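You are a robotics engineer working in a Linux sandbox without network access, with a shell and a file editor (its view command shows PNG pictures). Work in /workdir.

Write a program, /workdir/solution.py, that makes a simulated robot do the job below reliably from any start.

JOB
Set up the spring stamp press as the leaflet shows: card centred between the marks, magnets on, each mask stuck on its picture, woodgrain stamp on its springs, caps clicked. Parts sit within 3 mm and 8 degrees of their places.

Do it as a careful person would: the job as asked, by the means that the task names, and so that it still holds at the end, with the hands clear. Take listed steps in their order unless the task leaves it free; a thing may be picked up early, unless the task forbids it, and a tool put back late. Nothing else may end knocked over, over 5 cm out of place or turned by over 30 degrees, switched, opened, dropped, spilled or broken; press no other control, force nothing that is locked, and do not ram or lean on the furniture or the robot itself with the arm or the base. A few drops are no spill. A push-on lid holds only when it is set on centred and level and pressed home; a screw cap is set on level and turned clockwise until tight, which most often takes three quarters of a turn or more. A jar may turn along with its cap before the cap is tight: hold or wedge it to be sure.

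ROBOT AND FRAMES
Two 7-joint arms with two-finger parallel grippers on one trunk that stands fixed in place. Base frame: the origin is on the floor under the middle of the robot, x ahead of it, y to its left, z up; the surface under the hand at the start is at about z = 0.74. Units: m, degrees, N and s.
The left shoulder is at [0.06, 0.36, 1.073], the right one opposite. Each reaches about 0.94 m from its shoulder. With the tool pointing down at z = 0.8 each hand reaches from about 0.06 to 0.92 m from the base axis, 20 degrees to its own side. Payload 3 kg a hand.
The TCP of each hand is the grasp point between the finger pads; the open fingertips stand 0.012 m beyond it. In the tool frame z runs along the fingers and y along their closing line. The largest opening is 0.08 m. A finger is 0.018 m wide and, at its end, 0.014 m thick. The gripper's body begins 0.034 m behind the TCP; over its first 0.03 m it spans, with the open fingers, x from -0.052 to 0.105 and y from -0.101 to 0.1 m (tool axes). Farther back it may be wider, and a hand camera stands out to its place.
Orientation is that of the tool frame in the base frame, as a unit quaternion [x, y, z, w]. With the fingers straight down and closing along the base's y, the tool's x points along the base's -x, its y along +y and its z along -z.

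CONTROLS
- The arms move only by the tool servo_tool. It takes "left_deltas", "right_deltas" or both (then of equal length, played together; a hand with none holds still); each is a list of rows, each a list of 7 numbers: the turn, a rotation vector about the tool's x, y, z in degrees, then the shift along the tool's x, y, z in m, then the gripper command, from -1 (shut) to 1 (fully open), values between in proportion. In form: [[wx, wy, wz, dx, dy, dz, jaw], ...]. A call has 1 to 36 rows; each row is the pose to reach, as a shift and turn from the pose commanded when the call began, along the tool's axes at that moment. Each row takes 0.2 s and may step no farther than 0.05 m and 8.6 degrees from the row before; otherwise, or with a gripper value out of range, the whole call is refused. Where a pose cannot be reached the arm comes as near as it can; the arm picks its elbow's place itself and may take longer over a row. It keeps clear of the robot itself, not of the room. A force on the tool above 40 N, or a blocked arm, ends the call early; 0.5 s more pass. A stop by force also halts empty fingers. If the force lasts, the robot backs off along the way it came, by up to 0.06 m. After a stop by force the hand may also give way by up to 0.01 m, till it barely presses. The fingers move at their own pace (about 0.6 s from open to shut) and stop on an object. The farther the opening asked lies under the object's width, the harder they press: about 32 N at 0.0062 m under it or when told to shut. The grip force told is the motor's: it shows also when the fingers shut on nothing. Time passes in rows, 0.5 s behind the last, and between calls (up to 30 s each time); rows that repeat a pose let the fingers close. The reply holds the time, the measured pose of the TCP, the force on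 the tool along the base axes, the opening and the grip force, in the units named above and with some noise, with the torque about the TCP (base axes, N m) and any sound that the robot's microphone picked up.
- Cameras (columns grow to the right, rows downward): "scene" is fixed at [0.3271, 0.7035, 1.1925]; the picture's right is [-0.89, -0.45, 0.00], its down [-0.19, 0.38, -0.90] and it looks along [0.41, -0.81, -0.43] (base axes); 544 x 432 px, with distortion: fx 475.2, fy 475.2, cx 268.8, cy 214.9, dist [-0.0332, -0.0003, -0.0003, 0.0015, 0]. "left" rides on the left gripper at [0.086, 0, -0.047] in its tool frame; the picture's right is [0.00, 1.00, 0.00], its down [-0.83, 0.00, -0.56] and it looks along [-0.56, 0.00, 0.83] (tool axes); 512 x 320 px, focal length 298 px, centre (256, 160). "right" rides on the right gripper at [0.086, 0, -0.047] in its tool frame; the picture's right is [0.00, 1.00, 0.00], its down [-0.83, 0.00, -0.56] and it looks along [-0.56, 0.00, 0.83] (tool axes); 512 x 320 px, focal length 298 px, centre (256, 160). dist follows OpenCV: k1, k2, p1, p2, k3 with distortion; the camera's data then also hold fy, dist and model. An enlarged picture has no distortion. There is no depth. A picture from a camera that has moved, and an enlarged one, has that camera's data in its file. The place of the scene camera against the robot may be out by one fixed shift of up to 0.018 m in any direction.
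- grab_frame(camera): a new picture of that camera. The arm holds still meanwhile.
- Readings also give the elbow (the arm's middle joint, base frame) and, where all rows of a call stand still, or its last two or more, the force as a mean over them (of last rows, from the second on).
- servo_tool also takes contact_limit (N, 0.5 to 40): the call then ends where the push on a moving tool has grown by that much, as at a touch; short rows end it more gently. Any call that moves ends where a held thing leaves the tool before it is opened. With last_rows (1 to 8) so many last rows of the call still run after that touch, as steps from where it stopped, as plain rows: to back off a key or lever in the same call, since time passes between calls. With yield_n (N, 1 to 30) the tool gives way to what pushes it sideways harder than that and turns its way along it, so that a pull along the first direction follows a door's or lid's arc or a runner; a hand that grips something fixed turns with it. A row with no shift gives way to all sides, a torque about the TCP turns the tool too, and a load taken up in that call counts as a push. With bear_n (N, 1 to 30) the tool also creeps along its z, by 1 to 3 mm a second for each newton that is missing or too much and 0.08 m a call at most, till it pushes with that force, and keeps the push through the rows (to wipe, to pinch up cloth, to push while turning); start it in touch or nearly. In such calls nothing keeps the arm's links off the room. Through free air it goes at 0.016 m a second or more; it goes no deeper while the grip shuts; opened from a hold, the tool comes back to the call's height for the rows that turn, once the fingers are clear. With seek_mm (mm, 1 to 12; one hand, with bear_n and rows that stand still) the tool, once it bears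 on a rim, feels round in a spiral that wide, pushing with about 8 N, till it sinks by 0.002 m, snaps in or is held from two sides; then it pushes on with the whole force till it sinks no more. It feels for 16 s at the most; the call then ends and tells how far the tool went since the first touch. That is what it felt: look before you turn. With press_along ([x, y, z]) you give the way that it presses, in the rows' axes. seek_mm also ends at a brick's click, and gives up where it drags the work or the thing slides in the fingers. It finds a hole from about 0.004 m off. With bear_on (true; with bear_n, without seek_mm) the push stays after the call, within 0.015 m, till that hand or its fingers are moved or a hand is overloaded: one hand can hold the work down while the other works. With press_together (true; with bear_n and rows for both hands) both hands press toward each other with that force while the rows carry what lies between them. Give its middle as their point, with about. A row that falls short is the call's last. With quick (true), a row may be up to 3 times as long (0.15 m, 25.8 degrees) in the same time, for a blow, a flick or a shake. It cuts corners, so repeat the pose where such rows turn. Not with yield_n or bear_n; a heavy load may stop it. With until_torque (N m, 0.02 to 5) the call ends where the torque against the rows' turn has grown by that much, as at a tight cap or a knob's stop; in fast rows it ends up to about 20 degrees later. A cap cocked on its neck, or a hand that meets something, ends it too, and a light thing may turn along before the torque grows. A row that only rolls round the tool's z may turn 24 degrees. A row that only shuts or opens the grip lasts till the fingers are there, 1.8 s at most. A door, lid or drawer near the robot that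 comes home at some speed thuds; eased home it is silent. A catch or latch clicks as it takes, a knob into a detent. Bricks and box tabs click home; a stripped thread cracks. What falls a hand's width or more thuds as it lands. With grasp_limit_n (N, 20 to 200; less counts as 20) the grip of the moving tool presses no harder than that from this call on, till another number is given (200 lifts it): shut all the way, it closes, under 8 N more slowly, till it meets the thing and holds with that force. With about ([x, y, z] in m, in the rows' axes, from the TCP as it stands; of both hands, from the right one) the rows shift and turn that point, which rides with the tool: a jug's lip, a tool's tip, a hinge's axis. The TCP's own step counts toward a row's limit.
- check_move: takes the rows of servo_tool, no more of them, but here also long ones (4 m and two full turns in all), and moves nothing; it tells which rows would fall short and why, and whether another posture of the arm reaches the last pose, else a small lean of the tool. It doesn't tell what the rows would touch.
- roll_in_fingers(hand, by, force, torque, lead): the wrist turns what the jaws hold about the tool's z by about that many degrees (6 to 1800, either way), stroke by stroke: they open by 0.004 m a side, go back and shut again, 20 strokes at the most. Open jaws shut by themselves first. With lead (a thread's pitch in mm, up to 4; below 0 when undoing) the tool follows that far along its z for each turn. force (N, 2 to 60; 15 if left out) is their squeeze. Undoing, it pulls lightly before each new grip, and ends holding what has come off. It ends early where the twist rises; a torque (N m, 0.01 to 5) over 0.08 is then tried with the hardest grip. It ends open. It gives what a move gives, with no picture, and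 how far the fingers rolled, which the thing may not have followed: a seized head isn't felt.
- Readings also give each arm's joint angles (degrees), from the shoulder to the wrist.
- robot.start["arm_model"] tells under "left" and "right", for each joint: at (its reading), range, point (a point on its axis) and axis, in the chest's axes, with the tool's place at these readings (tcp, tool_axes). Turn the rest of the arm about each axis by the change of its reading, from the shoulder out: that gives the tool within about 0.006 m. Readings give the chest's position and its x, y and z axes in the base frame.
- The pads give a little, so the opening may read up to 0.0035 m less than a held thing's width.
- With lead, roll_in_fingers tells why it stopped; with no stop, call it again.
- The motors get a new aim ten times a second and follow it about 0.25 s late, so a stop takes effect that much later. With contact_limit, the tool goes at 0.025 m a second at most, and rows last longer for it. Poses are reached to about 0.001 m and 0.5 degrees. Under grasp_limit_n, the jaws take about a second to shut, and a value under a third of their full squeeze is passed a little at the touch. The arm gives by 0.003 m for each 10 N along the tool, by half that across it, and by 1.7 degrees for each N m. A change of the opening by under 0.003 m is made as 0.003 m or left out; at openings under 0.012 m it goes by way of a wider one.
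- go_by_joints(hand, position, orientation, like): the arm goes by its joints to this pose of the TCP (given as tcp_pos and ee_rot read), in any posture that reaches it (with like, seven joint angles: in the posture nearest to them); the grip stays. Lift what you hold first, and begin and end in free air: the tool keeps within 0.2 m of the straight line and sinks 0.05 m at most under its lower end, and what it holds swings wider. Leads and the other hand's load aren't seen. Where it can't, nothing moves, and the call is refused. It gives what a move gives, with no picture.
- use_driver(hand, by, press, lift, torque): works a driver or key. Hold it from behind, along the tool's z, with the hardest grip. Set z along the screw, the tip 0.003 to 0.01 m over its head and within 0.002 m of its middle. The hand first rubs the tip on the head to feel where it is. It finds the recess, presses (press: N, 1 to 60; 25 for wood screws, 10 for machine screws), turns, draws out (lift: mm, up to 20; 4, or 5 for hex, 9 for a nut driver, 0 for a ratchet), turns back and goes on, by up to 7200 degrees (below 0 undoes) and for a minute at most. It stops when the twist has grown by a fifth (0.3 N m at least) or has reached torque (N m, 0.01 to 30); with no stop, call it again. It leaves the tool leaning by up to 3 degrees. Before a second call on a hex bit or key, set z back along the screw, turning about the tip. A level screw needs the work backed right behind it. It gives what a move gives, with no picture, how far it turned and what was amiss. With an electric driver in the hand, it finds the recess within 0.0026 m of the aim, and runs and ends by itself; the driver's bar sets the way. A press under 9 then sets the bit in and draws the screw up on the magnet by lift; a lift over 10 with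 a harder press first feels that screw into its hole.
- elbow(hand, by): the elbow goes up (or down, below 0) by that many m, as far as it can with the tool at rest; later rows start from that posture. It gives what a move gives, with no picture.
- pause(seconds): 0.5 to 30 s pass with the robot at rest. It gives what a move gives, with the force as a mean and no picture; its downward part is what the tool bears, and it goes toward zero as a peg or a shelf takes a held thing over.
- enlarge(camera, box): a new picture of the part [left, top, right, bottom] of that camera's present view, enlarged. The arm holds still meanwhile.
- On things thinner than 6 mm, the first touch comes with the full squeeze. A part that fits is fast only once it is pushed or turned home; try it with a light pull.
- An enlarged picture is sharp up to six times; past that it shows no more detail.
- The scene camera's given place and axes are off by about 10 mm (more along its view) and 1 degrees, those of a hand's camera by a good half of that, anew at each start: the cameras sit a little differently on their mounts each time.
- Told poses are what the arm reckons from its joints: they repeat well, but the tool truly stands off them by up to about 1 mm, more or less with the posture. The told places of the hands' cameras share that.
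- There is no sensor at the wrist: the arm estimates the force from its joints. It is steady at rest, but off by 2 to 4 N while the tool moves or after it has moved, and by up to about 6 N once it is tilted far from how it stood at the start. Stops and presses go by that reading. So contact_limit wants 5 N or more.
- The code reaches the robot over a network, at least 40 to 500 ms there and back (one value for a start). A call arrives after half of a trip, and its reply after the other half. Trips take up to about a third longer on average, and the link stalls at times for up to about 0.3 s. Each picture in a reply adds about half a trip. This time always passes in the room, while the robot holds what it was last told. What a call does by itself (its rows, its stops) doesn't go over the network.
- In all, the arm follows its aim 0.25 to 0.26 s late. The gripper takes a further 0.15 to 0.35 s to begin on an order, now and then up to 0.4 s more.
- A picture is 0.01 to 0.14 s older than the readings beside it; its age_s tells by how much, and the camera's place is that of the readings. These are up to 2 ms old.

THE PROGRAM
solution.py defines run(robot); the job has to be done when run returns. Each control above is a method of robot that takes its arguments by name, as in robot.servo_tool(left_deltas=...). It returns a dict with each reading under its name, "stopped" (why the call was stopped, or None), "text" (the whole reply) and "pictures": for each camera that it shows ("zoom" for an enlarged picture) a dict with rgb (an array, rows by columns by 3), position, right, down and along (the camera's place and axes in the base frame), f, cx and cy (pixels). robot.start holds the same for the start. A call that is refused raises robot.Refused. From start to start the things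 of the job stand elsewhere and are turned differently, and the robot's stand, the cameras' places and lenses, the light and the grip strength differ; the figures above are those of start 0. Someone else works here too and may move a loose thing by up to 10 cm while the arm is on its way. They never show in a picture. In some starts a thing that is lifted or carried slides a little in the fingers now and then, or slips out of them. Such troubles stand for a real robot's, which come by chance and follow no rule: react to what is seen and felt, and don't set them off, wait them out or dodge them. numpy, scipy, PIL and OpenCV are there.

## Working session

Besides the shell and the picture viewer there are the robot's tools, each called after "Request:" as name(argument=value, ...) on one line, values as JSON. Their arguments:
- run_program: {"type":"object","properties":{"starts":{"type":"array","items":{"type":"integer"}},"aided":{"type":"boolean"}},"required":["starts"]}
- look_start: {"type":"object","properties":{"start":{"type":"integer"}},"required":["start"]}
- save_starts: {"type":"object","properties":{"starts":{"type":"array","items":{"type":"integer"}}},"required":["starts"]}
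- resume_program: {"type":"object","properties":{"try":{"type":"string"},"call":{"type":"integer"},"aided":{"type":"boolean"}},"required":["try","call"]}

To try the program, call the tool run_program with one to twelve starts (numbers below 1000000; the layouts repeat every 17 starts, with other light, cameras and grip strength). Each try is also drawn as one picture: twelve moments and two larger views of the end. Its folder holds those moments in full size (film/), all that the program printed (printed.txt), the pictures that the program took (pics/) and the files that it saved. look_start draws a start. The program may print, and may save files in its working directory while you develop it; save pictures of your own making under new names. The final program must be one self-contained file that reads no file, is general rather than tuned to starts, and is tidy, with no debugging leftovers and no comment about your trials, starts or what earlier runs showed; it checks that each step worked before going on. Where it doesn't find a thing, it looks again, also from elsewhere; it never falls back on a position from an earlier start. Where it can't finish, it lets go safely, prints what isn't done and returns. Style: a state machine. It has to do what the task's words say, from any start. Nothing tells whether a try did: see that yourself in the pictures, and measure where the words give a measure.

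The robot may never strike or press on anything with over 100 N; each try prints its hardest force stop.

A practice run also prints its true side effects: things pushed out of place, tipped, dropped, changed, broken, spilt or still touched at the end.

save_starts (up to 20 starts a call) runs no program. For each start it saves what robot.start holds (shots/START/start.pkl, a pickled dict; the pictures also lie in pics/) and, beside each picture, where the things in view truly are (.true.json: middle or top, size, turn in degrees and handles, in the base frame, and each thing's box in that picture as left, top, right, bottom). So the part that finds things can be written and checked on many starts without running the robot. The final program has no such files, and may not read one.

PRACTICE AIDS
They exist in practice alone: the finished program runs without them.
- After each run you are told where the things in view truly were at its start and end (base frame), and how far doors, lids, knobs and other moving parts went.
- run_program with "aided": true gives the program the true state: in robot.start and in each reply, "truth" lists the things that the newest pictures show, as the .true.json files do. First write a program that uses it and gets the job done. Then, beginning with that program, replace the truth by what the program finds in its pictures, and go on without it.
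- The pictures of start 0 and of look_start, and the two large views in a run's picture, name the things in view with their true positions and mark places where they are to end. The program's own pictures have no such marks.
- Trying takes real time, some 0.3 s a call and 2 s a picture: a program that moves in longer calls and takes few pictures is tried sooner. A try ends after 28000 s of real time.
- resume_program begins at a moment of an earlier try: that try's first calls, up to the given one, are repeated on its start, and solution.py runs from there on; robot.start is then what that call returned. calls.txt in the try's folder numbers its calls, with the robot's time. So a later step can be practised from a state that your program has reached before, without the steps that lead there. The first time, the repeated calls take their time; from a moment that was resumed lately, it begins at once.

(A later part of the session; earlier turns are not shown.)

Request:
run_program(starts=[20,32,29,30,26,22,28,33,0,2,7,10], aided=true)

```text
start 20: the program ran to its end; ended at 924 s after 526 calls; force stops 0; side effects: none; picture: runs/046_start20/film.png
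truly, at the start (base frame, m): spring stamp press middle [0.66, 0.022, 0.773], turned -96.0 degrees; stamped card panel middle [0.583, 0.214, 0.764], turned -67.0 degrees; blue maple mask middle [0.823, 0.18, 0.756], turned -115.0 degrees; blue birch mask middle [0.834, 0.275, 0.756], turned -70.0 degrees; blue beech mask middle [0.824, 0.228, 0.756], turned -85.0 degrees; blue large acorn mask middle [0.774, 0.26, 0.756], turned -110.0 degrees; blue small acorn mask middle [0.768, 0.2, 0.756], turned -85.0 degrees; woodgrain stamp bar middle [0.697, -0.134, 0.776], turned -91.0 degrees; coil spring middle [0.793, -0.284, 0.764], turned -95.0 degrees; red knob magnet middle [0.719, -0.221, 0.758], turned -123.0 degrees; coil spring middle [0.782, -0.327, 0.764], turned -123.0 degrees; red knob magnet middle [0.69, -0.267, 0.758], turned -123.0 degrees; yellow post cap middle [0.765, -0.252, 0.757], turned -123.0 degrees; yellow post cap middle [0.717, -0.295, 0.757], turned -122.0 degrees; red maple leaf cut-out middle [0.615, 0.865, 0.784], turned -90.0 degrees; green slotted plinth middle [0.68, 0.65, 0.747], turned -90.0 degrees
truly, at the end (base frame, m): spring stamp press middle [0.66, 0.022, 0.773], turned -96.0 degrees; stamped card panel middle [0.661, 0.022, 0.756], turned -95.0 degrees; blue maple mask middle [0.699, 0.002, 0.765], turned -95.0 degrees; blue birch mask middle [0.666, 0.049, 0.765], turned -96.0 degrees; blue beech mask middle [0.643, -0.006, 0.765], turned -93.0 degrees; blue large acorn mask middle [0.622, 0.029, 0.765], turned -95.0 degrees; blue small acorn mask middle [0.611, 0.063, 0.765], turned -95.0 degrees; woodgrain stamp bar middle [0.66, 0.022, 0.8], turned -95.0 degrees; coil spring middle [0.76, 0.013, 0.768], turned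 -27.0 degrees; red knob magnet middle [0.601, -0.013, 0.767], turned -99.0 degrees; coil spring middle [0.56, 0.032, 0.768], turned -99.0 degrees; red knob magnet middle [0.719, 0.059, 0.767], turned -23.0 degrees; yellow post cap middle [0.76, 0.012, 0.802], turned 118.0 degrees; yellow post cap middle [0.561, 0.032, 0.802], turned -53.0 degrees; card rest middle [0.591, 0.217, 0.752], turned -68.0 degrees; acorn cut-out middle [0.705, 0.392, 0.769], turned -90.0 degrees
far cap: the right arm was stopped: stopped in row 8 (right hand): the held thing left the tool; the commanded pose is now the measured one
far cap: the fingers met something on their way to the far cap

start 32: the program ran to its end; ended at 899 s after 528 calls; force stops 0; side effects: none; picture: runs/046_start32/film.png
truly, at the start (base frame, m): spring stamp press middle [0.661, 0.035, 0.773], turned -85.0 degrees; stamped card panel middle [0.552, 0.235, 0.764], turned -90.0 degrees; blue maple mask middle [0.783, 0.191, 0.756], turned -112.0 degrees; blue birch mask middle [0.789, 0.287, 0.756], turned -67.0 degrees; blue beech mask middle [0.782, 0.239, 0.756], turned -82.0 degrees; blue large acorn mask middle [0.713, 0.255, 0.755], turned -41.0 degrees; blue small acorn mask middle [0.717, 0.195, 0.755], turned -170.0 degrees; woodgrain stamp bar middle [0.662, -0.149, 0.776], turned -92.0 degrees; coil spring middle [0.686, -0.243, 0.764], turned -95.0 degrees; red knob magnet middle [0.576, -0.234, 0.758], turned -95.0 degrees; coil spring middle [0.682, -0.296, 0.764], turned -95.0 degrees; red knob magnet middle [0.593, -0.281, 0.758], turned 34.0 degrees; yellow post cap middle [0.618, -0.238, 0.757], turned -82.0 degrees; yellow post cap middle [0.627, -0.292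, 0.757], turned -95.0 degrees; acorn cut-out middle [0.655, 0.392, 0.769], turned -90.0 degrees; green beech leaf cut-out middle [0.725, 0.392, 0.787], turned -90.0 degrees
truly, at the end (base frame, m): spring stamp press middle [0.661, 0.035, 0.773], turned -85.0 degrees; stamped card panel middle [0.661, 0.037, 0.756], turned -84.0 degrees; blue maple mask middle [0.703, 0.023, 0.765], turned -84.0 degrees; blue birch mask middle [0.663, 0.065, 0.765], turned -85.0 degrees; blue beech mask middle [0.651, 0.007, 0.765], turned -84.0 degrees; blue large acorn mask middle [0.62, 0.038, 0.765], turned -84.0 degrees; blue small acorn mask middle [0.605, 0.069, 0.765], turned -84.0 degrees; woodgrain stamp bar middle [0.662, 0.035, 0.8], turned -85.0 degrees; coil spring middle [0.761, 0.044, 0.768], turned -104.0 degrees; red knob magnet middle [0.612, -0.011, 0.767], turned -105.0 degrees; coil spring middle [0.562, 0.027, 0.768], turned -76.0 degrees; red knob magnet middle [0.712, 0.083, 0.767], turned 160.0 degrees; yellow post cap middle [0.562, 0.027, 0.802], turned -17.0 degrees; yellow post cap middle [0.761, 0.044, 0.802], turned -15.0 degrees; acorn cut-out middle [0.585, 0.468, 0.769], turned -90.0 degrees; card rest middle [0.56, 0.235, 0.752], turned -91.0 degrees
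near spring: the near spring did not go over its post
near spring: the near spring did not go over its post

start 29: the program ran to its end; ended at 1038 s after 555 calls; force stops 0; side effects: none; picture: runs/046_start29/film.png
truly, at the start (base frame, m): spring stamp press middle [0.661, 0.013, 0.773], turned -90.0 degrees; stamped card panel middle [0.54, 0.236, 0.764], turned -104.0 degrees; blue maple mask middle [0.768, 0.208, 0.756], turned -114.0 degrees; blue birch mask middle [0.779, 0.303, 0.756], turned -69.0 degrees; blue beech mask middle [0.769, 0.256, 0.756], turned -84.0 degrees; blue large acorn mask middle [0.719, 0.287, 0.756], turned -109.0 degrees; blue small acorn mask middle [0.713, 0.227, 0.756], turned -84.0 degrees; woodgrain stamp bar middle [0.555, -0.136, 0.776], turned -86.0 degrees; coil spring middle [0.588, -0.231, 0.764], turned -75.0 degrees; red knob magnet middle [0.481, -0.259, 0.758], turned -75.0 degrees; coil spring middle [0.602, -0.283, 0.764], turned -75.0 degrees; red knob magnet middle [0.495, -0.311, 0.758], turned -75.0 degrees; yellow post cap middle [0.546, -0.227, 0.757], turned 58.0 degrees; yellow post cap middle [0.549, -0.297, 0.757], turned -75.0 degrees; peg board middle [0.542, -0.271, 0.75], turned -75.0 degrees; stamp rest middle [0.555, -0.136, 0.75], turned -86.0 degrees
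truly, at the end (base frame, m): spring stamp press middle [0.661, 0.013, 0.773], turned -90.0 degrees; stamped card panel middle [0.661, 0.012, 0.756], turned -90.0 degrees; blue maple mask middle [0.701, -0.007, 0.765], turned -91.0 degrees; blue birch mask middle [0.666, 0.041, 0.765], turned -89.0 degrees; blue beech mask middle [0.646, -0.017, 0.765], turned -90.0 degrees; blue large acorn mask middle [0.621, 0.016, 0.765], turned -90.0 degrees; blue small acorn mask middle [0.608, 0.049, 0.765], turned -90.0 degrees; woodgrain stamp bar middle [0.555, -0.136, 0.776], turned -86.0 degrees; coil spring middle [0.429, -0.029, 0.747], turned 133.0 degrees; red knob magnet middle [0.605, -0.029, 0.767], turned -91.0 degrees; coil spring middle [0.76, 0.013, 0.768], turned -45.0 degrees; red knob magnet middle [0.716, 0.054, 0.767], turned 15.0 degrees; yellow post cap middle [0.547, -0.228, 0.757], turned 58.0 degrees; yellow post cap middle [0.549, -0.297, 0.757], turned -75.0 degrees; peg board middle [0.542, -0.272, 0.75], turned -75.0 degrees; card rest middle [0.538, 0.238, 0.752], turned -105.0 degrees
far spring: the far spring did not go over its post
far spring: the far spring did not go over its post
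far spring: the fingers did not shut on the spring
near spring: no grip on it is within reach and clear of its surroundings
near spring: no grip on it is within reach and clear of its surroundings
near spring: it is nowhere to be seen
Not done: near spring, stamp bar, far cap, near cap

start 30: the program ran to its end; ended at 828 s after 467 calls; force stops 0; side effects: none; picture: runs/046_start30/film.png
truly, at the start (base frame, m): spring stamp press middle [0.757, 0.022, 0.773], turned -83.0 degrees; stamped card panel middle [0.609, 0.216, 0.764], turned -100.0 degrees; blue maple mask middle [0.858, 0.189, 0.756], turned -101.0 degrees; blue birch mask middle [0.847, 0.285, 0.756], turned -56.0 degrees; blue beech mask middle [0.848, 0.236, 0.756], turned -71.0 degrees; blue large acorn mask middle [0.792, 0.256, 0.756], turned -96.0 degrees; blue small acorn mask middle [0.804, 0.206, 0.755], turned -154.0 degrees; woodgrain stamp bar middle [0.742, -0.147, 0.776], turned -91.0 degrees; coil spring middle [0.765, -0.25, 0.764], turned -100.0 degrees; red knob magnet middle [0.657, -0.231, 0.758], turned -100.0 degrees; coil spring middle [0.774, -0.292, 0.764], turned -160.0 degrees; red knob magnet middle [0.641, -0.269, 0.758], turned -76.0 degrees; yellow post cap middle [0.704, -0.228, 0.757], turned -2.0 degrees; yellow post cap middle [0.702, -0.294, 0.757], turned -100.0 degrees; peg board middle [0.707, -0.267, 0.75], turned -100.0 degrees; stamp rest middle [0.742, -0.147, 0.75], turned -91.0 degrees
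truly, at the end (base frame, m): spring stamp press middle [0.719, 0.016, 0.773], turned -84.0 degrees; stamped card panel middle [0.719, 0.015, 0.756], turned -84.0 degrees; blue maple mask middle [0.76, 0.001, 0.765], turned -84.0 degrees; blue birch mask middle [0.721, 0.043, 0.765], turned -84.0 degrees; blue beech mask middle [0.708, -0.016, 0.765], turned -85.0 degrees; blue large acorn mask middle [0.679, 0.015, 0.765], turned -84.0 degrees; blue small acorn mask middle [0.661, 0.047, 0.765], turned -84.0 degrees; woodgrain stamp bar middle [0.72, 0.016, 0.8], turned -84.0 degrees; coil spring middle [0.619, 0.005, 0.768], turned -63.0 degrees; red knob magnet middle [0.769, 0.062, 0.767], turned -79.0 degrees; coil spring middle [0.818, 0.026, 0.768], turned 175.0 degrees; red knob magnet middle [0.67, -0.032, 0.767], turned -85.0 degrees; yellow post cap middle [0.619, 0.005, 0.802], turned 56.0 degrees; yellow post cap middle [0.818, 0.027, 0.802], turned -64.0 degrees; card rest middle [0.617, 0.215, 0.752], turned -101.0 degrees; acorn cut-out middle [0.705, 0.392, 0.769], turned -90.0 degrees

start 26: the program ran to its end; ended at 556 s after 291 calls; force stops 0; side effects: none; picture: runs/046_start26/film.png
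truly, at the start (base frame, m): spring stamp press middle [0.716, -0.116, 0.773], turned -89.0 degrees; stamped card panel middle [0.592, 0.106, 0.764], turned -82.0 degrees; blue maple mask middle [0.83, 0.058, 0.756], turned -114.0 degrees; blue birch mask middle [0.846, 0.166, 0.755], turned 11.0 degrees; blue beech mask middle [0.831, 0.106, 0.756], turned -84.0 degrees; blue large acorn mask middle [0.781, 0.138, 0.756], turned -109.0 degrees; blue small acorn mask middle [0.775, 0.078, 0.756], turned -84.0 degrees; woodgrain stamp bar middle [0.841, -0.337, 0.76], turned -19.0 degrees; coil spring middle [0.712, -0.4, 0.764], turned -102.0 degrees; red knob magnet middle [0.605, -0.363, 0.758], turned 27.0 degrees; coil spring middle [0.7, -0.453, 0.764], turned -102.0 degrees; red knob magnet middle [0.593, -0.43, 0.758], turned -102.0 degrees; yellow post cap middle [0.644, -0.371, 0.757], turned -95.0 degrees; yellow post cap middle [0.647, -0.442, 0.757], turned -102.0 degrees; acorn cut-out middle [0.705, 0.242, 0.769], turned -90.0 degrees; green beech leaf cut-out middle [0.775, 0.242, 0.787], turned -90.0 degrees
truly, at the end (base frame, m): spring stamp press middle [0.678, -0.116, 0.773], turned -89.0 degrees; stamped card panel middle [0.678, -0.116, 0.756], turned -88.0 degrees; blue maple mask middle [0.719, -0.132, 0.765], turned -88.0 degrees; blue birch mask middle [0.682, -0.086, 0.765], turned -88.0 degrees; blue beech mask middle [0.666, -0.146, 0.765], turned -89.0 degrees; blue large acorn mask middle [0.781, 0.138, 0.756], turned -110.0 degrees; blue small acorn mask middle [0.775, 0.078, 0.756], turned -85.0 degrees; woodgrain stamp bar middle [0.841, -0.337, 0.76], turned -19.0 degrees; coil spring middle [0.712, -0.4, 0.764], turned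 -102.0 degrees; red knob magnet middle [0.624, -0.159, 0.767], turned 29.0 degrees; coil spring middle [0.7, -0.453, 0.764], turned -102.0 degrees; red knob magnet middle [0.732, -0.073, 0.767], turned -10.0 degrees; yellow post cap middle [0.644, -0.371, 0.757], turned -95.0 degrees; yellow post cap middle [0.647, -0.442, 0.757], turned -102.0 degrees; stamp rest middle [0.71, -0.28, 0.75], turned -90.0 degrees; black mask tile middle [0.811, 0.103, 0.743], turned -95.0 degrees
near magnet: the fingers did not shut on the magnet

start 22: the program ran to its end; ended at 543 s after 303 calls; force stops 0; side effects: none; picture: runs/046_start22/film.png
truly, at the start (base frame, m): spring stamp press middle [0.666, 0.047, 0.773], turned -88.0 degrees; stamped card panel middle [0.62, 0.276, 0.764], turned -84.0 degrees; blue maple mask middle [0.804, 0.21, 0.756], turned -100.0 degrees; blue birch mask middle [0.792, 0.305, 0.756], turned -55.0 degrees; blue beech mask middle [0.794, 0.257, 0.756], turned -70.0 degrees; blue large acorn mask middle [0.738, 0.276, 0.756], turned -95.0 degrees; blue small acorn mask middle [0.746, 0.216, 0.756], turned -70.0 degrees; woodgrain stamp bar middle [0.692, -0.121, 0.776], turned -82.0 degrees; coil spring middle [0.728, -0.284, 0.764], turned -121.0 degrees; red knob magnet middle [0.634, -0.227, 0.758], turned -121.0 degrees; coil spring middle [0.7, -0.33, 0.764], turned -121.0 degrees; red knob magnet middle [0.606, -0.273, 0.758], turned -121.0 degrees; yellow post cap middle [0.681, -0.256, 0.757], turned -121.0 degrees; yellow post cap middle [0.649, -0.317, 0.757], turned -19.0 degrees; peg board middle [0.667, -0.279, 0.75], turned -121.0 degrees; stamp rest middle [0.692, -0.121, 0.75], turned -82.0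 degrees
truly, at the end (base frame, m): spring stamp press middle [0.666, 0.047, 0.773], turned -88.0 degrees; stamped card panel middle [0.667, 0.048, 0.756], turned -88.0 degrees; blue maple mask middle [0.707, 0.031, 0.765], turned -88.0 degrees; blue birch mask middle [0.67, 0.076, 0.765], turned -88.0 degrees; blue beech mask middle [0.653, 0.019, 0.765], turned -88.0 degrees; blue large acorn mask middle [0.627, 0.051, 0.765], turned -88.0 degrees; blue small acorn mask middle [0.612, 0.083, 0.765], turned -88.0 degrees; woodgrain stamp bar middle [0.692, -0.121, 0.776], turned -82.0 degrees; coil spring middle [0.728, -0.284, 0.764], turned -121.0 degrees; red knob magnet middle [0.613, 0.004, 0.767], turned -134.0 degrees; coil spring middle [0.7, -0.33, 0.764], turned -121.0 degrees; red knob magnet middle [0.719, 0.092, 0.767], turned -118.0 degrees; yellow post cap middle [0.681, -0.256, 0.757], turned -121.0 degrees; yellow post cap middle [0.649, -0.317, 0.757], turned -19.0 degrees; stamp rest middle [0.692, -0.121, 0.75], turned -82.0 degrees; black mask tile middle [0.774, 0.25, 0.743], turned -80.0 degrees

start 28: the program ran to its end; ended at 838 s after 502 calls; force stops 1, the hardest at 40 N; side effects: none; picture: runs/046_start28/film.png
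truly, at the start (base frame, m): spring stamp press middle [0.685, -0.055, 0.773], turned -89.0 degrees; stamped card panel middle [0.562, 0.102, 0.764], turned -90.0 degrees; blue maple mask middle [0.824, 0.091, 0.756], turned -107.0 degrees; blue birch mask middle [0.823, 0.187, 0.756], turned -62.0 degrees; blue beech mask middle [0.819, 0.139, 0.756], turned -77.0 degrees; blue large acorn mask middle [0.766, 0.164, 0.756], turned -102.0 degrees; blue small acorn mask middle [0.767, 0.104, 0.756], turned -77.0 degrees; woodgrain stamp bar middle [0.707, -0.207, 0.776], turned -94.0 degrees; coil spring middle [0.804, -0.338, 0.764], turned -102.0 degrees; red knob magnet middle [0.697, -0.315, 0.758], turned -102.0 degrees; coil spring middle [0.814, -0.377, 0.764], turned -58.0 degrees; red knob magnet middle [0.67, -0.36, 0.758], turned 105.0 degrees; yellow post cap middle [0.759, -0.312, 0.757], turned -5.0 degrees; yellow post cap middle [0.765, -0.377, 0.757], turned 138.0 degrees; stamp rest middle [0.707, -0.207, 0.75], turned -94.0 degrees; peg board middle [0.745, -0.353, 0.75], turned -102.0 degrees
truly, at the end (base frame, m): spring stamp press middle [0.684, -0.054, 0.773], turned -90.0 degrees; stamped card panel middle [0.684, -0.055, 0.756], turned -90.0 degrees; blue maple mask middle [0.725, -0.071, 0.765], turned -90.0 degrees; blue birch mask middle [0.689, -0.025, 0.765], turned -91.0 degrees; blue beech mask middle [0.671, -0.085, 0.765], turned -90.0 degrees; blue large acorn mask middle [0.643, -0.049, 0.765], turned -90.0 degrees; blue small acorn mask middle [0.632, -0.018, 0.765], turned -89.0 degrees; woodgrain stamp bar middle [0.684, -0.054, 0.8], turned -89.0 degrees; coil spring middle [0.585, -0.054, 0.768], turned -86.0 degrees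; red knob magnet middle [0.632, -0.097, 0.767], turned -132.0 degrees; coil spring middle [0.783, -0.053, 0.768], turned 2.0 degrees; red knob magnet middle [0.739, -0.012, 0.767], turned -165.0 degrees; yellow post cap middle [0.784, -0.053, 0.802], turned 55.0 degrees; yellow post cap middle [0.584, -0.054, 0.802], turned -146.0 degrees; acorn cut-out middle [0.705, 0.292, 0.769], turned -90.0 degrees; small slotted holder middle [0.705, 0.332, 0.747], turned -90.0 degrees

start 33: the program ran to its end; ended at 532 s after 313 calls; force stops 0; side effects: none; picture: runs/046_start33/film.png
truly, at the start (base frame, m): spring stamp press middle [0.661, 0.043, 0.773], turned -92.0 degrees; stamped card panel middle [0.57, 0.265, 0.764], turned -82.0 degrees; blue maple mask middle [0.769, 0.192, 0.756], turned -114.0 degrees; blue birch mask middle [0.78, 0.288, 0.756], turned -69.0 degrees; blue beech mask middle [0.77, 0.24, 0.756], turned -84.0 degrees; blue large acorn mask middle [0.72, 0.272, 0.756], turned -109.0 degrees; blue small acorn mask middle [0.715, 0.212, 0.756], turned -84.0 degrees; woodgrain stamp bar middle [0.622, -0.128, 0.776], turned -89.0 degrees; coil spring middle [0.738, -0.255, 0.764], turned -77.0 degrees; red knob magnet middle [0.612, -0.28, 0.758], turned -66.0 degrees; coil spring middle [0.732, -0.313, 0.764], turned -150.0 degrees; red knob magnet middle [0.629, -0.347, 0.758], turned -178.0 degrees; yellow post cap middle [0.669, -0.266, 0.757], turned 173.0 degrees; yellow post cap middle [0.697, -0.32, 0.757], turned -77.0 degrees; stamp rest middle [0.622, -0.128, 0.75], turned -89.0 degrees; acorn cut-out middle [0.655, 0.392, 0.769], turned -90.0 degrees
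truly, at the end (base frame, m): spring stamp press middle [0.657, 0.043, 0.773], turned -91.0 degrees; stamped card panel middle [0.657, 0.045, 0.756], turned -91.0 degrees; blue maple mask middle [0.696, 0.027, 0.765], turned -91.0 degrees; blue birch mask middle [0.661, 0.073, 0.765], turned -91.0 degrees; blue beech mask middle [0.643, 0.016, 0.765], turned -92.0 degrees; blue large acorn mask middle [0.717, 0.278, 0.756], turned -115.0 degrees; blue small acorn mask middle [0.604, 0.084, 0.765], turned -91.0 degrees; woodgrain stamp bar middle [0.622, -0.128, 0.776], turned -89.0 degrees; coil spring middle [0.738, -0.255, 0.764], turned -77.0 degrees; coil spring middle [0.732, -0.313, 0.764], turned -150.0 degrees; red knob magnet middle [0.604, 0.002, 0.767], turned -179.0 degrees; yellow post cap middle [0.669, -0.266, 0.757], turned 173.0 degrees; yellow post cap middle [0.697, -0.32, 0.757], turned -77.0 degrees; card rest middle [0.578, 0.266, 0.752], turned -82.0 degrees; black mask tile middle [0.744, 0.241, 0.743], turned -100.0 degrees; stamp rest middle [0.622, -0.128, 0.75], turned -89.0 degrees

start 0: the program ran to its end; ended at 597 s after 400 calls; force stops 0; side effects: none; picture: runs/046_start0/film.png
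truly, at the start (base frame, m): spring stamp press middle [0.661, 0.039, 0.773], turned -93.0 degrees; stamped card panel middle [0.648, 0.239, 0.764], turned -120.0 degrees; blue maple mask middle [0.852, 0.18, 0.755], turned -123.0 degrees; blue birch mask middle [0.841, 0.291, 0.756], turned -57.0 degrees; blue beech mask middle [0.842, 0.243, 0.756], turned -72.0 degrees; blue large acorn mask middle [0.786, 0.263, 0.756], turned -97.0 degrees; blue small acorn mask middle [0.793, 0.204, 0.756], turned -72.0 degrees; woodgrain stamp bar middle [0.739, -0.128, 0.776], turned -84.0 degrees; coil spring middle [0.726, -0.242, 0.764], turned -68.0 degrees; red knob magnet middle [0.624, -0.283, 0.758], turned -68.0 degrees; coil spring middle [0.746, -0.293, 0.764], turned -68.0 degrees; red knob magnet middle [0.644, -0.333, 0.758], turned -68.0 degrees; yellow post cap middle [0.675, -0.262, 0.757], turned -68.0 degrees; yellow post cap middle [0.695, -0.313, 0.757], turned -68.0 degrees; acorn cut-out middle [0.705, 0.392, 0.769], turned -90.0 degrees; green beech leaf cut-out middle [0.775, 0.392, 0.787], turned -90.0 degrees
truly, at the end (base frame, m): spring stamp press middle [0.568, 0.074, 0.773], turned -85.0 degrees; stamped card panel middle [0.567, 0.076, 0.756], turned -85.0 degrees; blue maple mask middle [0.852, 0.18, 0.755], turned -123.0 degrees; blue birch mask middle [0.841, 0.291, 0.756], turned -57.0 degrees; blue beech mask middle [0.842, 0.243, 0.756], turned -72.0 degrees; blue large acorn mask middle [0.786, 0.263, 0.756], turned -97.0 degrees; blue small acorn mask middle [0.793, 0.204, 0.756], turned -72.0 degrees; woodgrain stamp bar middle [0.739, -0.128, 0.776], turned -84.0 degrees; coil spring middle [0.667, 0.084, 0.768], turned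 -48.0 degrees; red knob magnet middle [0.517, 0.028, 0.767], turned -79.0 degrees; coil spring middle [0.731, 0.034, 0.747], turned -46.0 degrees; red knob magnet middle [0.619, 0.122, 0.767], turned 11.0 degrees; yellow post cap middle [0.675, -0.262, 0.757], turned -68.0 degrees; yellow post cap middle [0.695, -0.313, 0.757], turned -68.0 degrees; acorn cut-out middle [0.635, 0.468, 0.769], turned -90.0 degrees; card rest middle [0.655, 0.237, 0.752], turned -120.0 degrees
card: the press is no longer where it was
far spring: DROP at [ 0.687 -0.019  0.827]
near spring: it is nowhere to be seen
near spring: it is nowhere to be seen
near spring: it is nowhere to be seen
Not done: near spring, stamp bar, far cap, near cap

start 2: the program ran to its end; ended at 658 s after 359 calls; force stops 0; side effects: none; picture: runs/046_start2/film.png
truly, at the start (base frame, m): spring stamp press middle [0.705, -0.005, 0.773], turned -92.0 degrees; stamped card panel middle [0.591, 0.162, 0.764], turned -98.0 degrees; blue maple mask middle [0.826, 0.15, 0.756], turned -106.0 degrees; blue birch mask middle [0.823, 0.246, 0.756], turned -61.0 degrees; blue beech mask middle [0.821, 0.198, 0.756], turned -76.0 degrees; blue large acorn mask middle [0.767, 0.222, 0.756], turned -101.0 degrees; blue small acorn mask middle [0.769, 0.162, 0.756], turned -76.0 degrees; woodgrain stamp bar middle [0.548, -0.281, 0.759], turned 4.0 degrees; coil spring middle [0.817, -0.294, 0.764], turned -82.0 degrees; red knob magnet middle [0.708, -0.31, 0.758], turned -82.0 degrees; coil spring middle [0.837, -0.35, 0.764], turned 156.0 degrees; red knob magnet middle [0.716, -0.364, 0.758], turned -82.0 degrees; yellow post cap middle [0.744, -0.304, 0.757], turned -159.0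 degrees; yellow post cap middle [0.771, -0.355, 0.757], turned -82.0 degrees; peg board middle [0.767, -0.329, 0.75], turned -82.0 degrees; stamp rest middle [0.71, -0.18, 0.75], turned -90.0 degrees
truly, at the end (base frame, m): spring stamp press middle [0.705, -0.005, 0.773], turned -92.0 degrees; stamped card panel middle [0.704, -0.004, 0.756], turned -92.0 degrees; blue maple mask middle [0.826, 0.15, 0.756], turned -106.0 degrees; blue birch mask middle [0.823, 0.246, 0.756], turned -61.0 degrees; blue beech mask middle [0.821, 0.198, 0.756], turned -76.0 degrees; blue large acorn mask middle [0.767, 0.222, 0.756], turned -101.0 degrees; blue small acorn mask middle [0.769, 0.162, 0.756], turned -76.0 degrees; woodgrain stamp bar middle [0.548, -0.281, 0.759], turned 4.0 degrees; coil spring middle [0.805, -0.008, 0.768], turned -53.0 degrees; red knob magnet middle [0.761, 0.035, 0.767], turned -68.0 degrees; coil spring middle [0.475, -0.047, 0.747], turned -54.0 degrees; red knob magnet middle [0.649, -0.046, 0.767], turned -83.0 degrees; yellow post cap middle [0.744, -0.304, 0.757], turned -159.0 degrees; yellow post cap middle [0.771, -0.355, 0.757], turned -82.0 degrees; acorn cut-out middle [0.635, 0.418, 0.769], turned -90.0 degrees; card rest middle [0.598, 0.162, 0.752], turned -99.0 degrees
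far spring: DROP at [ 0.815 -0.129  0.846]
near spring: it is nowhere to be seen
near spring: it is nowhere to be seen
near spring: no grip on it is within reach and clear of its surroundings
Not done: near spring, stamp bar, far cap, near cap

start 7: the program ran to its end; ended at 581 s after 301 calls; force stops 0; side effects: none; picture: runs/046_start7/film.png
truly, at the start (base frame, m): spring stamp press middle [0.662, 0.02, 0.773], turned -93.0 degrees; stamped card panel middle [0.535, 0.229, 0.764], turned -69.0 degrees; blue maple mask middle [0.776, 0.177, 0.756], turned -128.0 degrees; blue birch mask middle [0.809, 0.268, 0.756], turned -83.0 degrees; blue beech mask middle [0.789, 0.224, 0.756], turned -98.0 degrees; blue large acorn mask middle [0.748, 0.266, 0.756], turned -123.0 degrees; blue small acorn mask middle [0.728, 0.21, 0.756], turned -98.0 degrees; woodgrain stamp bar middle [0.688, -0.141, 0.776], turned -93.0 degrees; coil spring middle [0.681, -0.237, 0.764], turned -78.0 degrees; red knob magnet middle [0.573, -0.26, 0.758], turned -78.0 degrees; coil spring middle [0.692, -0.29, 0.764], turned -78.0 degrees; red knob magnet middle [0.585, -0.313, 0.758], turned -78.0 degrees; yellow post cap middle [0.627, -0.248, 0.757], turned -78.0 degrees; yellow post cap middle [0.628, -0.32, 0.757], turned 13.0 degrees; green beech leaf cut-out middle [0.725, 0.392, 0.787], turned -90.0 degrees; acorn cut-out middle [0.655, 0.392, 0.769], turned -90.0 degrees
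truly, at the end (base frame, m): spring stamp press middle [0.662, 0.02, 0.773], turned -93.0 degrees; stamped card panel middle [0.661, 0.021, 0.756], turned -93.0 degrees; blue maple mask middle [0.776, 0.177, 0.756], turned -128.0 degrees; blue birch mask middle [0.809, 0.268, 0.756], turned -83.0 degrees; blue beech mask middle [0.789, 0.224, 0.756], turned -98.0 degrees; blue large acorn mask middle [0.748, 0.266, 0.756], turned -123.0 degrees; blue small acorn mask middle [0.728, 0.21, 0.756], turned -98.0 degrees; woodgrain stamp bar middle [0.662, 0.02, 0.8], turned -93.0 degrees; coil spring middle [0.561, 0.025, 0.768], turned -80.0 degrees; red knob magnet middle [0.606, -0.019, 0.767], turned -96.0 degrees; coil spring middle [0.761, 0.015, 0.768], turned -96.0 degrees; red knob magnet middle [0.719, 0.06, 0.767], turned -6.0 degrees; yellow post cap middle [0.762, 0.015, 0.802], turned -36.0 degrees; yellow post cap middle [0.562, 0.025, 0.802], turned 152.0 degrees; card rest middle [0.542, 0.232, 0.752], turned -69.0 degrees; acorn cut-out middle [0.585, 0.468, 0.769], turned -90.0 degrees
stamp bar: DROP at [ 0.675 -0.064  0.845]
far cap: DROP at [ 0.665 -0.222  0.83 ]

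start 10: the program ran to its end; ended at 455 s after 306 calls; force stops 0; side effects: none; picture: runs/046_start10/film.png
truly, at the start (base frame, m): spring stamp press middle [0.665, 0.039, 0.773], turned -89.0 degrees; stamped card panel middle [0.656, 0.213, 0.764], turned -105.0 degrees; blue maple mask middle [0.825, 0.207, 0.756], turned -109.0 degrees; blue birch mask middle [0.846, 0.318, 0.755], turned -145.0 degrees; blue beech mask middle [0.822, 0.255, 0.756], turned -79.0 degrees; blue large acorn mask middle [0.77, 0.282, 0.756], turned -104.0 degrees; blue small acorn mask middle [0.769, 0.222, 0.756], turned -79.0 degrees; woodgrain stamp bar middle [0.718, -0.165, 0.766], turned 88.0 degrees; coil spring middle [0.803, -0.24, 0.764], turned -58.0 degrees; red knob magnet middle [0.71, -0.297, 0.758], turned -58.0 degrees; coil spring middle [0.832, -0.285, 0.764], turned -58.0 degrees; red knob magnet middle [0.738, -0.343, 0.758], turned -58.0 degrees; yellow post cap middle [0.756, -0.269, 0.757], turned -58.0 degrees; yellow post cap middle [0.785, -0.314, 0.757], turned -58.0 degrees; stamp rest middle [0.659, -0.116, 0.75], turned -91.0 degrees; peg board middle [0.771, -0.291, 0.75], turned -58.0 degrees
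truly, at the end (base frame, m): spring stamp press middle [0.665, 0.039, 0.773], turned -89.0 degrees; stamped card panel middle [0.664, 0.04, 0.756], turned -89.0 degrees; blue maple mask middle [0.825, 0.207, 0.756], turned -109.0 degrees; blue birch mask middle [0.846, 0.318, 0.755], turned -145.0 degrees; blue beech mask middle [0.822, 0.255, 0.756], turned -79.0 degrees; blue large acorn mask middle [0.77, 0.282, 0.756], turned -104.0 degrees; blue small acorn mask middle [0.769, 0.222, 0.756], turned -79.0 degrees; woodgrain stamp bar middle [0.717, -0.164, 0.763], turned 88.0 degrees; coil spring middle [0.764, 0.041, 0.768], turned -27.0 degrees; red knob magnet middle [0.61, -0.002, 0.767], turned -58.0 degrees; coil spring middle [0.843, -0.123, 0.747], turned -81.0 degrees; red knob magnet middle [0.72, 0.083, 0.767], turned -43.0 degrees; yellow post cap middle [0.756, -0.269, 0.757], turned -58.0 degrees; yellow post cap middle [0.785, -0.314, 0.757], turned -58.0 degrees; stamp rest middle [0.659, -0.115, 0.75], turned -90.0 degrees; peg board middle [0.771, -0.291, 0.75], turned -58.0 degrees
far spring: DROP at [ 0.798 -0.128  0.848]
near spring: the fingers did not shut on the spring
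near spring: it is nowhere to be seen
near spring: the right arm was stopped: stopped in row 9 (right hand): the arm was blocked (upper arm on something outside); the commanded pose is now the measured one
Not done: near spring, stamp bar, far cap, near cap
```

```bash
cd /workdir; for s in 20 32 29 30 26 22 28 33; do echo "== $s"; cut -c1-150 runs/046_start$s/taps.txt; done; grep -h END runs/046_*/log.txt | cut -c1-200
```

```text
== 20
beech sheet .15 .14 t0 9 5 1 1 1 1 1 1 .1 => 1
birch sheet .16 .18 .13 t0 9 10 10 11 9 9 9 1 .1 => 1
maple sheet .1 .1 t0 1 1 1 1 1 1 1 1 .1 => 1
small sheet .1 .1 t0 1 1 1 1 1 1 1 1 1 1 1 1 1 1 .1 => 1
large sheet .26 .27 t20 12 1 1 1 1 1 1 1 1 1 1 1 1 1 .1 => 1
== 32
beech sheet .13 .12 t0 9 6 1 1 3 9 7 4 .1 => 1
birch sheet .12 .15 t0 8 9 6 1 1 1 1 1 .1 => 1
maple sheet .1 .1 t0 1 4 12 6 1 1 1 1 .1 => 1
small sheet .25 .24 t0 7 1 1 1 1 1 1 1 1 1 1 1 1 1 .1 => 1
large sheet .26 .25 t20 8 1 1 1 1 1 1 1 1 1 1 1 1 1 .1 => 1
== 29
beech sheet .16 .14 t0 10 7 1 1 1 1 1 1 .1 => 1
birch sheet .1 .1 .1 t0 1 1 1 1 1 1 1 1 .1 => 1
maple sheet .22 .22 t0 14 11 13 11 1 1 1 1 .1 => 1
small sheet .26 .23 t0 15 11 1 1 1 1 1 1 1 1 1 1 1 1 .1 => 1
large sheet .29 .26 t25 18 11 1 1 1 1 1 1 1 1 1 1 1 1 .1 => 1
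== 30
beech sheet .15 .14 t0 9 5 1 1 1 1 1 1 .1 => 1
birch sheet .19 .14 t0 4 1 1 1 1 1 1 1 .1 => 1
maple sheet .21 .20 t5 7 1 1 1 1 1 1 1 .1 => 1
small sheet .19 .23 t0 14 10 1 1 1 1 1 1 1 1 1 1 1 1 .1 => 1
large sheet .25 .25 t25 16 9 1 1 1 1 1 1 1 1 1 1 1 1 .1 => 1
== 26
beech sheet .14 .18 .16 t5 8 10 7 1 1 1 1 1 .1 => 1
birch sheet .1 .1 .1 t0 1 1 2 1 1 1 1 1 .1 => 1
maple sheet .25 .23 .20 t20 9 5 25 25 25 29 24 26 .31 => 28
maple tab .26 32 26 26 21 25 .33 => 30
maple sheet .29 .24 t15 28 23 26 29 22 27 35 36 .23 => 30
== 22
beech sheet .1 .1 t0 1 1 1 1 1 1 1 1 .1 => 1
birch sheet .14 .15 .16 t0 5 1 1 1 1 1 1 1 .1 => 1
maple sheet .14 .13 t0 11 7 1 1 1 1 1 1 .1 => 1
small sheet .21 .16 t0 7 1 1 1 1 1 1 1 1 1 1 1 1 1 .1 => 1
== 28
beech sheet .13 .15 .12 t0 4 1 1 3 6 1 1 1 .1 => 1
birch sheet .14 .15 .15 t0 7 8 7 1 1 1 1 1 .1 => 1
maple sheet .18 .20 t5 5 1 1 1 1 1 1 1 .1 => 1
small sheet .1 .1 t0 1 1 1 1 1 1 1 1 1 1 1 1 1 1 .1 => 1
large sheet .26 .24 .27 t25 9 1 1 1 1 1 1 1 1 1 1 1 1 1 .1 => 1
== 33
beech sheet .1 .1 .1 t0 1 1 1 1 1 1 1 1 .1 => 1
birch sheet .1 .1 t0 1 1 1 1 1 1 1 1 .1 => 1
maple sheet .22 .17 .19 t0 8 1 1 1 1 1 1 1 .1 => 1
 596 #400 END real 721 ['near spring', 'stamp bar', 'far cap', 'near cap'] card 2.2/0 mag 1.8 1.1
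 455 #306 END real 561 ['near spring', 'stamp bar', 'far cap', 'near cap'] card 1.4/-0 mag 1.0 1.7
 658 #359 END real 724 ['near spring', 'stamp bar', 'far cap', 'near cap'] card 1.4/0 mag 1.2 2.4
 924 #526 END real 1520 [] card 1.0/1 1.6/2 2.2/-1 0.6/0 1.6/0 1.5/0 mag 2.6 0.5
 542 #303 END real 2835 ['large acorn mask', 'far spring', 'near spring', 'stamp bar', 'far cap', 'near cap'] card 1.4/0 1.1/0 1.1/0 1.5/0 1.3/0 0.6/0 mag 0.5 1.5
 556 #291 END real 2702 ['maple mask', 'small acorn mask', 'large acorn mask', 'far spring', 'near spring', 'stamp bar', 'far cap', 'near cap'] card 0.0/1 1.1/-1 1.3/0 0.6/0 mag 1.0 1.0
 838 #502 END real 1503 [] card 1.0/0 1.4/0 1.4/-1 1.4/0 1.4/1 1.4/0 mag 3.0 1.0
1038 #555 END real 1961 ['near spring', 'stamp bar', 'far cap', 'near cap'] card 1.0/0 1.0/0 1.0/1 2.0/-1 1.0/0 1.0/0 mag 1.4 0.0
 828 #467 END real 1656 [] card 1.0/-0 0.7/-1 1.6/-0 1.4/-0 1.3/-0 0.8/-0 mag 0.6 1.4
 898 #528 END real 1601 [] card 2.0/1 0.9/-0 1.6/-1 1.3/-0 0.7/-0 0.7/-0 mag 1.4 1.7
 532 #313 END real 2763 ['small acorn mask', 'large acorn mask', 'far spring', 'near spring', 'stamp bar', 'far cap', 'near cap'] card 2.0/0 0.6/-1 1.1/0 0.8/0 0.7/0 mag 1.6 3.4
 580 #301 END real 636 [] card 1.4/-0 mag 2.3 0.9
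```

```bash
cd /workdir; tail -12 runs/046_start22/log.txt | cut -c1-200; tail -24 runs/046_start22/times.txt | awk '{printf "%s:%s/%s ", $1,$(NF-2),$NF}'; echo; echo; tail -22 runs/046_start33/log.txt | cut -c1-200;  tail -50 runs/046_start33/times.txt | awk '{printf "%s %s:%s/%s ", $1,substr($2,1,6),$(NF-2),$NF}'
```

```text
 430 #246   pick (745.0 217.1 747.3 | -68.4 t0.0) err(-1.0 1.1 -29.7 y-0.4 t0/0) op 0.0006 hand yaw -68 tilt 5 
 433 #248   held (-0.0 -0.0 -0.3 | -0.2 t0.1) err(-0.1 1.8 1.1 y-0.6 t0/0) op 0.0006 conf (-0.2 -0.1 0.0 | -0.1 t0.0) 1.00
 439 #250     feel short 5.0  [0.6, 1.1, 1.0]
 447 #255     feel short 0.7  [0.5, 1.3, 1.0]
 488 #275   check (0.5 -0.4 0.0 | -1.6 t0.0) err(-0.6 1.2 0.1 y-1.4 t0/0) card (-1.0 0.2 1.0 | 0.5 t0.0) press (666.0 47.8 755.5 | -88.3 t0.0) -> begin
 491 #278 find:large acorn mask (737.1 276.4 747.5 | -94.9 t0.0) err(0.1 0.4 -0.5 y0.1 t0/0)
 504 #285   pick (737.0 276.3 747.5 | -94.2 t0.0) err(1.0 0.3 -30.5 y0.8 t0/0) op 0.0006 hand yaw -94 tilt -25 
 507 #287   held (-0.8 -0.2 -1.4 | -0.1 t0.2) err(-0.4 1.3 1.4 y0.1 t0/2) op 0.0003 conf (0.4 -0.1 0.0 | -0.0 t0.0) 0.99
 512 #289     feel short 5.9  [2.4, 1.3, 1.3]
 521 #294     feel short 0.5  [1.3, -0.1, 0.1]
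 542 #303 GUARD
 542 #303 END real 2835 ['large acorn mask', 'far spring', 'near spring', 'stamp bar', 'far cap', 'near cap'] card 1.4/0 1.1/0 1.1/0 1.5/0 1.3/0 0.6/0 mag 0.5 1.5
280:+0.0/0.6 281:+1.3/0.9 282:+0.8/0.5 283:+2.6/1.9 284:+1.3/1.4 285:+1.2/1.6 286:+3.3/3.8 287:+0.0/0.8 288:+1.3/1.1 289:+4.2/5.1 290:+2.2/4.1 291:+1.3/18.8 292:+0.9/24.3 293:+2.3/49.1 294:+2.0/46.4 295:+2.4/128.4 296:+2.4/205.4 297:+2.3/227.2 298:+2.4/222.8 299:+2.4/171.8 300:+2.4/201.2 301:+2.4/204.3 302:+2.4/193.1 303:+2.4/201.5 

 340 #199     feel short 0.1  [-0.8, 0.4, 1.8]
 366 #213   check (-0.2 0.5 0.0 | 0.9 t0.0) err(-0.2 1.2 0.3 y2.0 t0/0) card (-1.2 0.8 1.0 | 0.2 t0.0) press (657.0 43.6 755.7 | -91.1 t0.0) -> begin
 369 #217 find:birch mask (779.1 288.3 747.7 | -68.6 t0.0) err(-0.9 1.3 -0.3 y0.4 t0/0)
 384 #226   pick (779.2 288.4 747.2 | -68.6 t0.0) err(0.2 1.4 -30.8 y10.4 t0/0) op 0.0007 hand yaw -79 tilt 10 
 387 #228   held (-0.1 0.3 0.2 | 0.1 t0.1) err(1.1 1.6 -0.4 y0.3 t0/0) op 0.0007 conf (-0.5 -0.0 0.0 | 0.0 t0.0) 0.98
 392 #230     feel short 3.6  [-1.7, -1.4, 6.6]
 402 #235     feel short 0.9  [-0.1, 0.4, 2.1]
 427 #249   check (0.3 -0.3 0.0 | 0.2 t0.0) err(-0.2 1.2 0.3 y0.2 t0/0) card (-1.0 1.3 1.0 | 0.1 t0.0) press (657.3 43.6 755.7 | -91.1 t0.0) -> begin
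 430 #252 find:maple mask (757.9 194.6 747.7 | -119.7 t0.0) err(-0.1 1.6 -0.3 y0.3 t0/0)
 440 #258   pick (758.1 194.5 747.4 | -119.7 t0.0) err(0.1 0.5 -29.6 y0.3 t0/0) op 0.0115 hand yaw -30 tilt 5 
 443 #260   held (-0.1 -0.1 -0.5 | 0.5 t0.2) err(0.5 1.1 -0.2 y0.4 t0/0) op 0.0112 conf (0.2 -0.1 0.0 | -0.2 t0.0) 0.92
 450 #263     feel short 3.4  [1.2, 0.3, 2.8]
 459 #269     feel short 0.5  [0.4, 0.7, 2.3]
 482 #281   card (-0.7 1.9 1.0 | 0.1 t0.0) press (657.0 43.5 755.7 | -91.1 t0.0) -> centre
 490 #285     feel short 5.9  [-1.7, -0.4, 4.5]
 502 #293   check (0.3 -0.6 0.0 | -0.5 t0.0) err(-0.5 1.0 0.3 y-0.4 t0/0) card (-2.2 -0.7 1.0 | 0.1 t0.0) press (657.0 43.8 755.7 | -91.1 t0.0) -> begin
 507 #299 find:small acorn mask (705.6 219.8 747.7 | -88.9 t0.0) err(-0.4 0.8 -0.3 y1.1 t0/0)
 518 #305   pick (705.6 219.7 746.7 | -90.4 t0.0) err(-0.4 0.7 -31.3 y-0.4 t0/0) op 0.0007 hand yaw -90 tilt 5 
 521 #307   held (0.1 0.2 -0.2 | 0.1 t0.1) err(1.1 0.3 -0.9 y-0.1 t0/0) op 0.0007 conf (-0.2 0.1 0.0 | -0.0 t0.0) 1.00
 527 #310     feel short 2.9  [-1.5, -0.7, 2.3]
 532 #313 GUARD
 532 #313 END real 2763 ['small acorn mask', 'large acorn mask', 'far spring', 'near spring', 'stamp bar', 'far cap', 'near cap'] card 2.0/0 0.6/-1 1.1/0 0.8/0 0.7/0 mag 1.6 3.4
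264 seat:m:+2.1/3.4 265 seat:m:+1.3/16.4 266 seat:m:+1.0/19.2 267 seat:m:+1.9/42.7 268 seat:m:+0.9/15.6 269 seat:m:+2.0/37.4 270 seat:m:+2.4/19.0 271 seat:m:+2.4/2.7 272 seat:m:+2.3/2.2 273 seat:m:+2.4/2.1 274 seat:m:+2.4/2.5 275 seat:m:+2.4/2.4 276 seat:m:+2.4/2.8 277 seat:m:+2.4/2.4 278 seat:m:+1.0/0.7 279 seat:m:+1.1/0.8 280 check_:+2.1/1.5 281 check_:+0.0/1.4 282 centre:+3.8/3.1 283 centre:+0.0/0.7 284 centre:+1.3/0.8 285 centre:+2.1/23.5 286 centre:+1.2/34.6 287 centre:+2.8/62.3 288 centre:+1.0/21.6 289 centre:+1.7/66.8 290 check_:+3.4/164.3 291 check_:+0.0/7.1 292 check::+1.9/88.8 293 check::+0.0/11.2 294 find:s:+3.0/147.0 295 find:s:+0.0/6.6 296 find:s:+0.0/19.3 297 find:s:+2.3/106.8 298 find:s:+0.0/7.9 299 find:s:+0.0/20.4 300 pick:s:+4.9/208.1 301 pick:s:+0.0/25.9 302 pick:s:+1.3/70.4 303 pick:s:+2.6/113.2 304 pick:s:+1.3/58.7 305 pick:s:+1.2/58.6 306 carry::+2.7/133.2 307 carry::+0.0/7.2 308 seat:s:+1.2/54.7 309 seat:s:+0.9/34.7 310 seat:s:+4.5/259.0 311 seat:s:+2.2/102.9 312 seat:s:+1.3/60.7 313 seat:s:+1.0/65.0 
```

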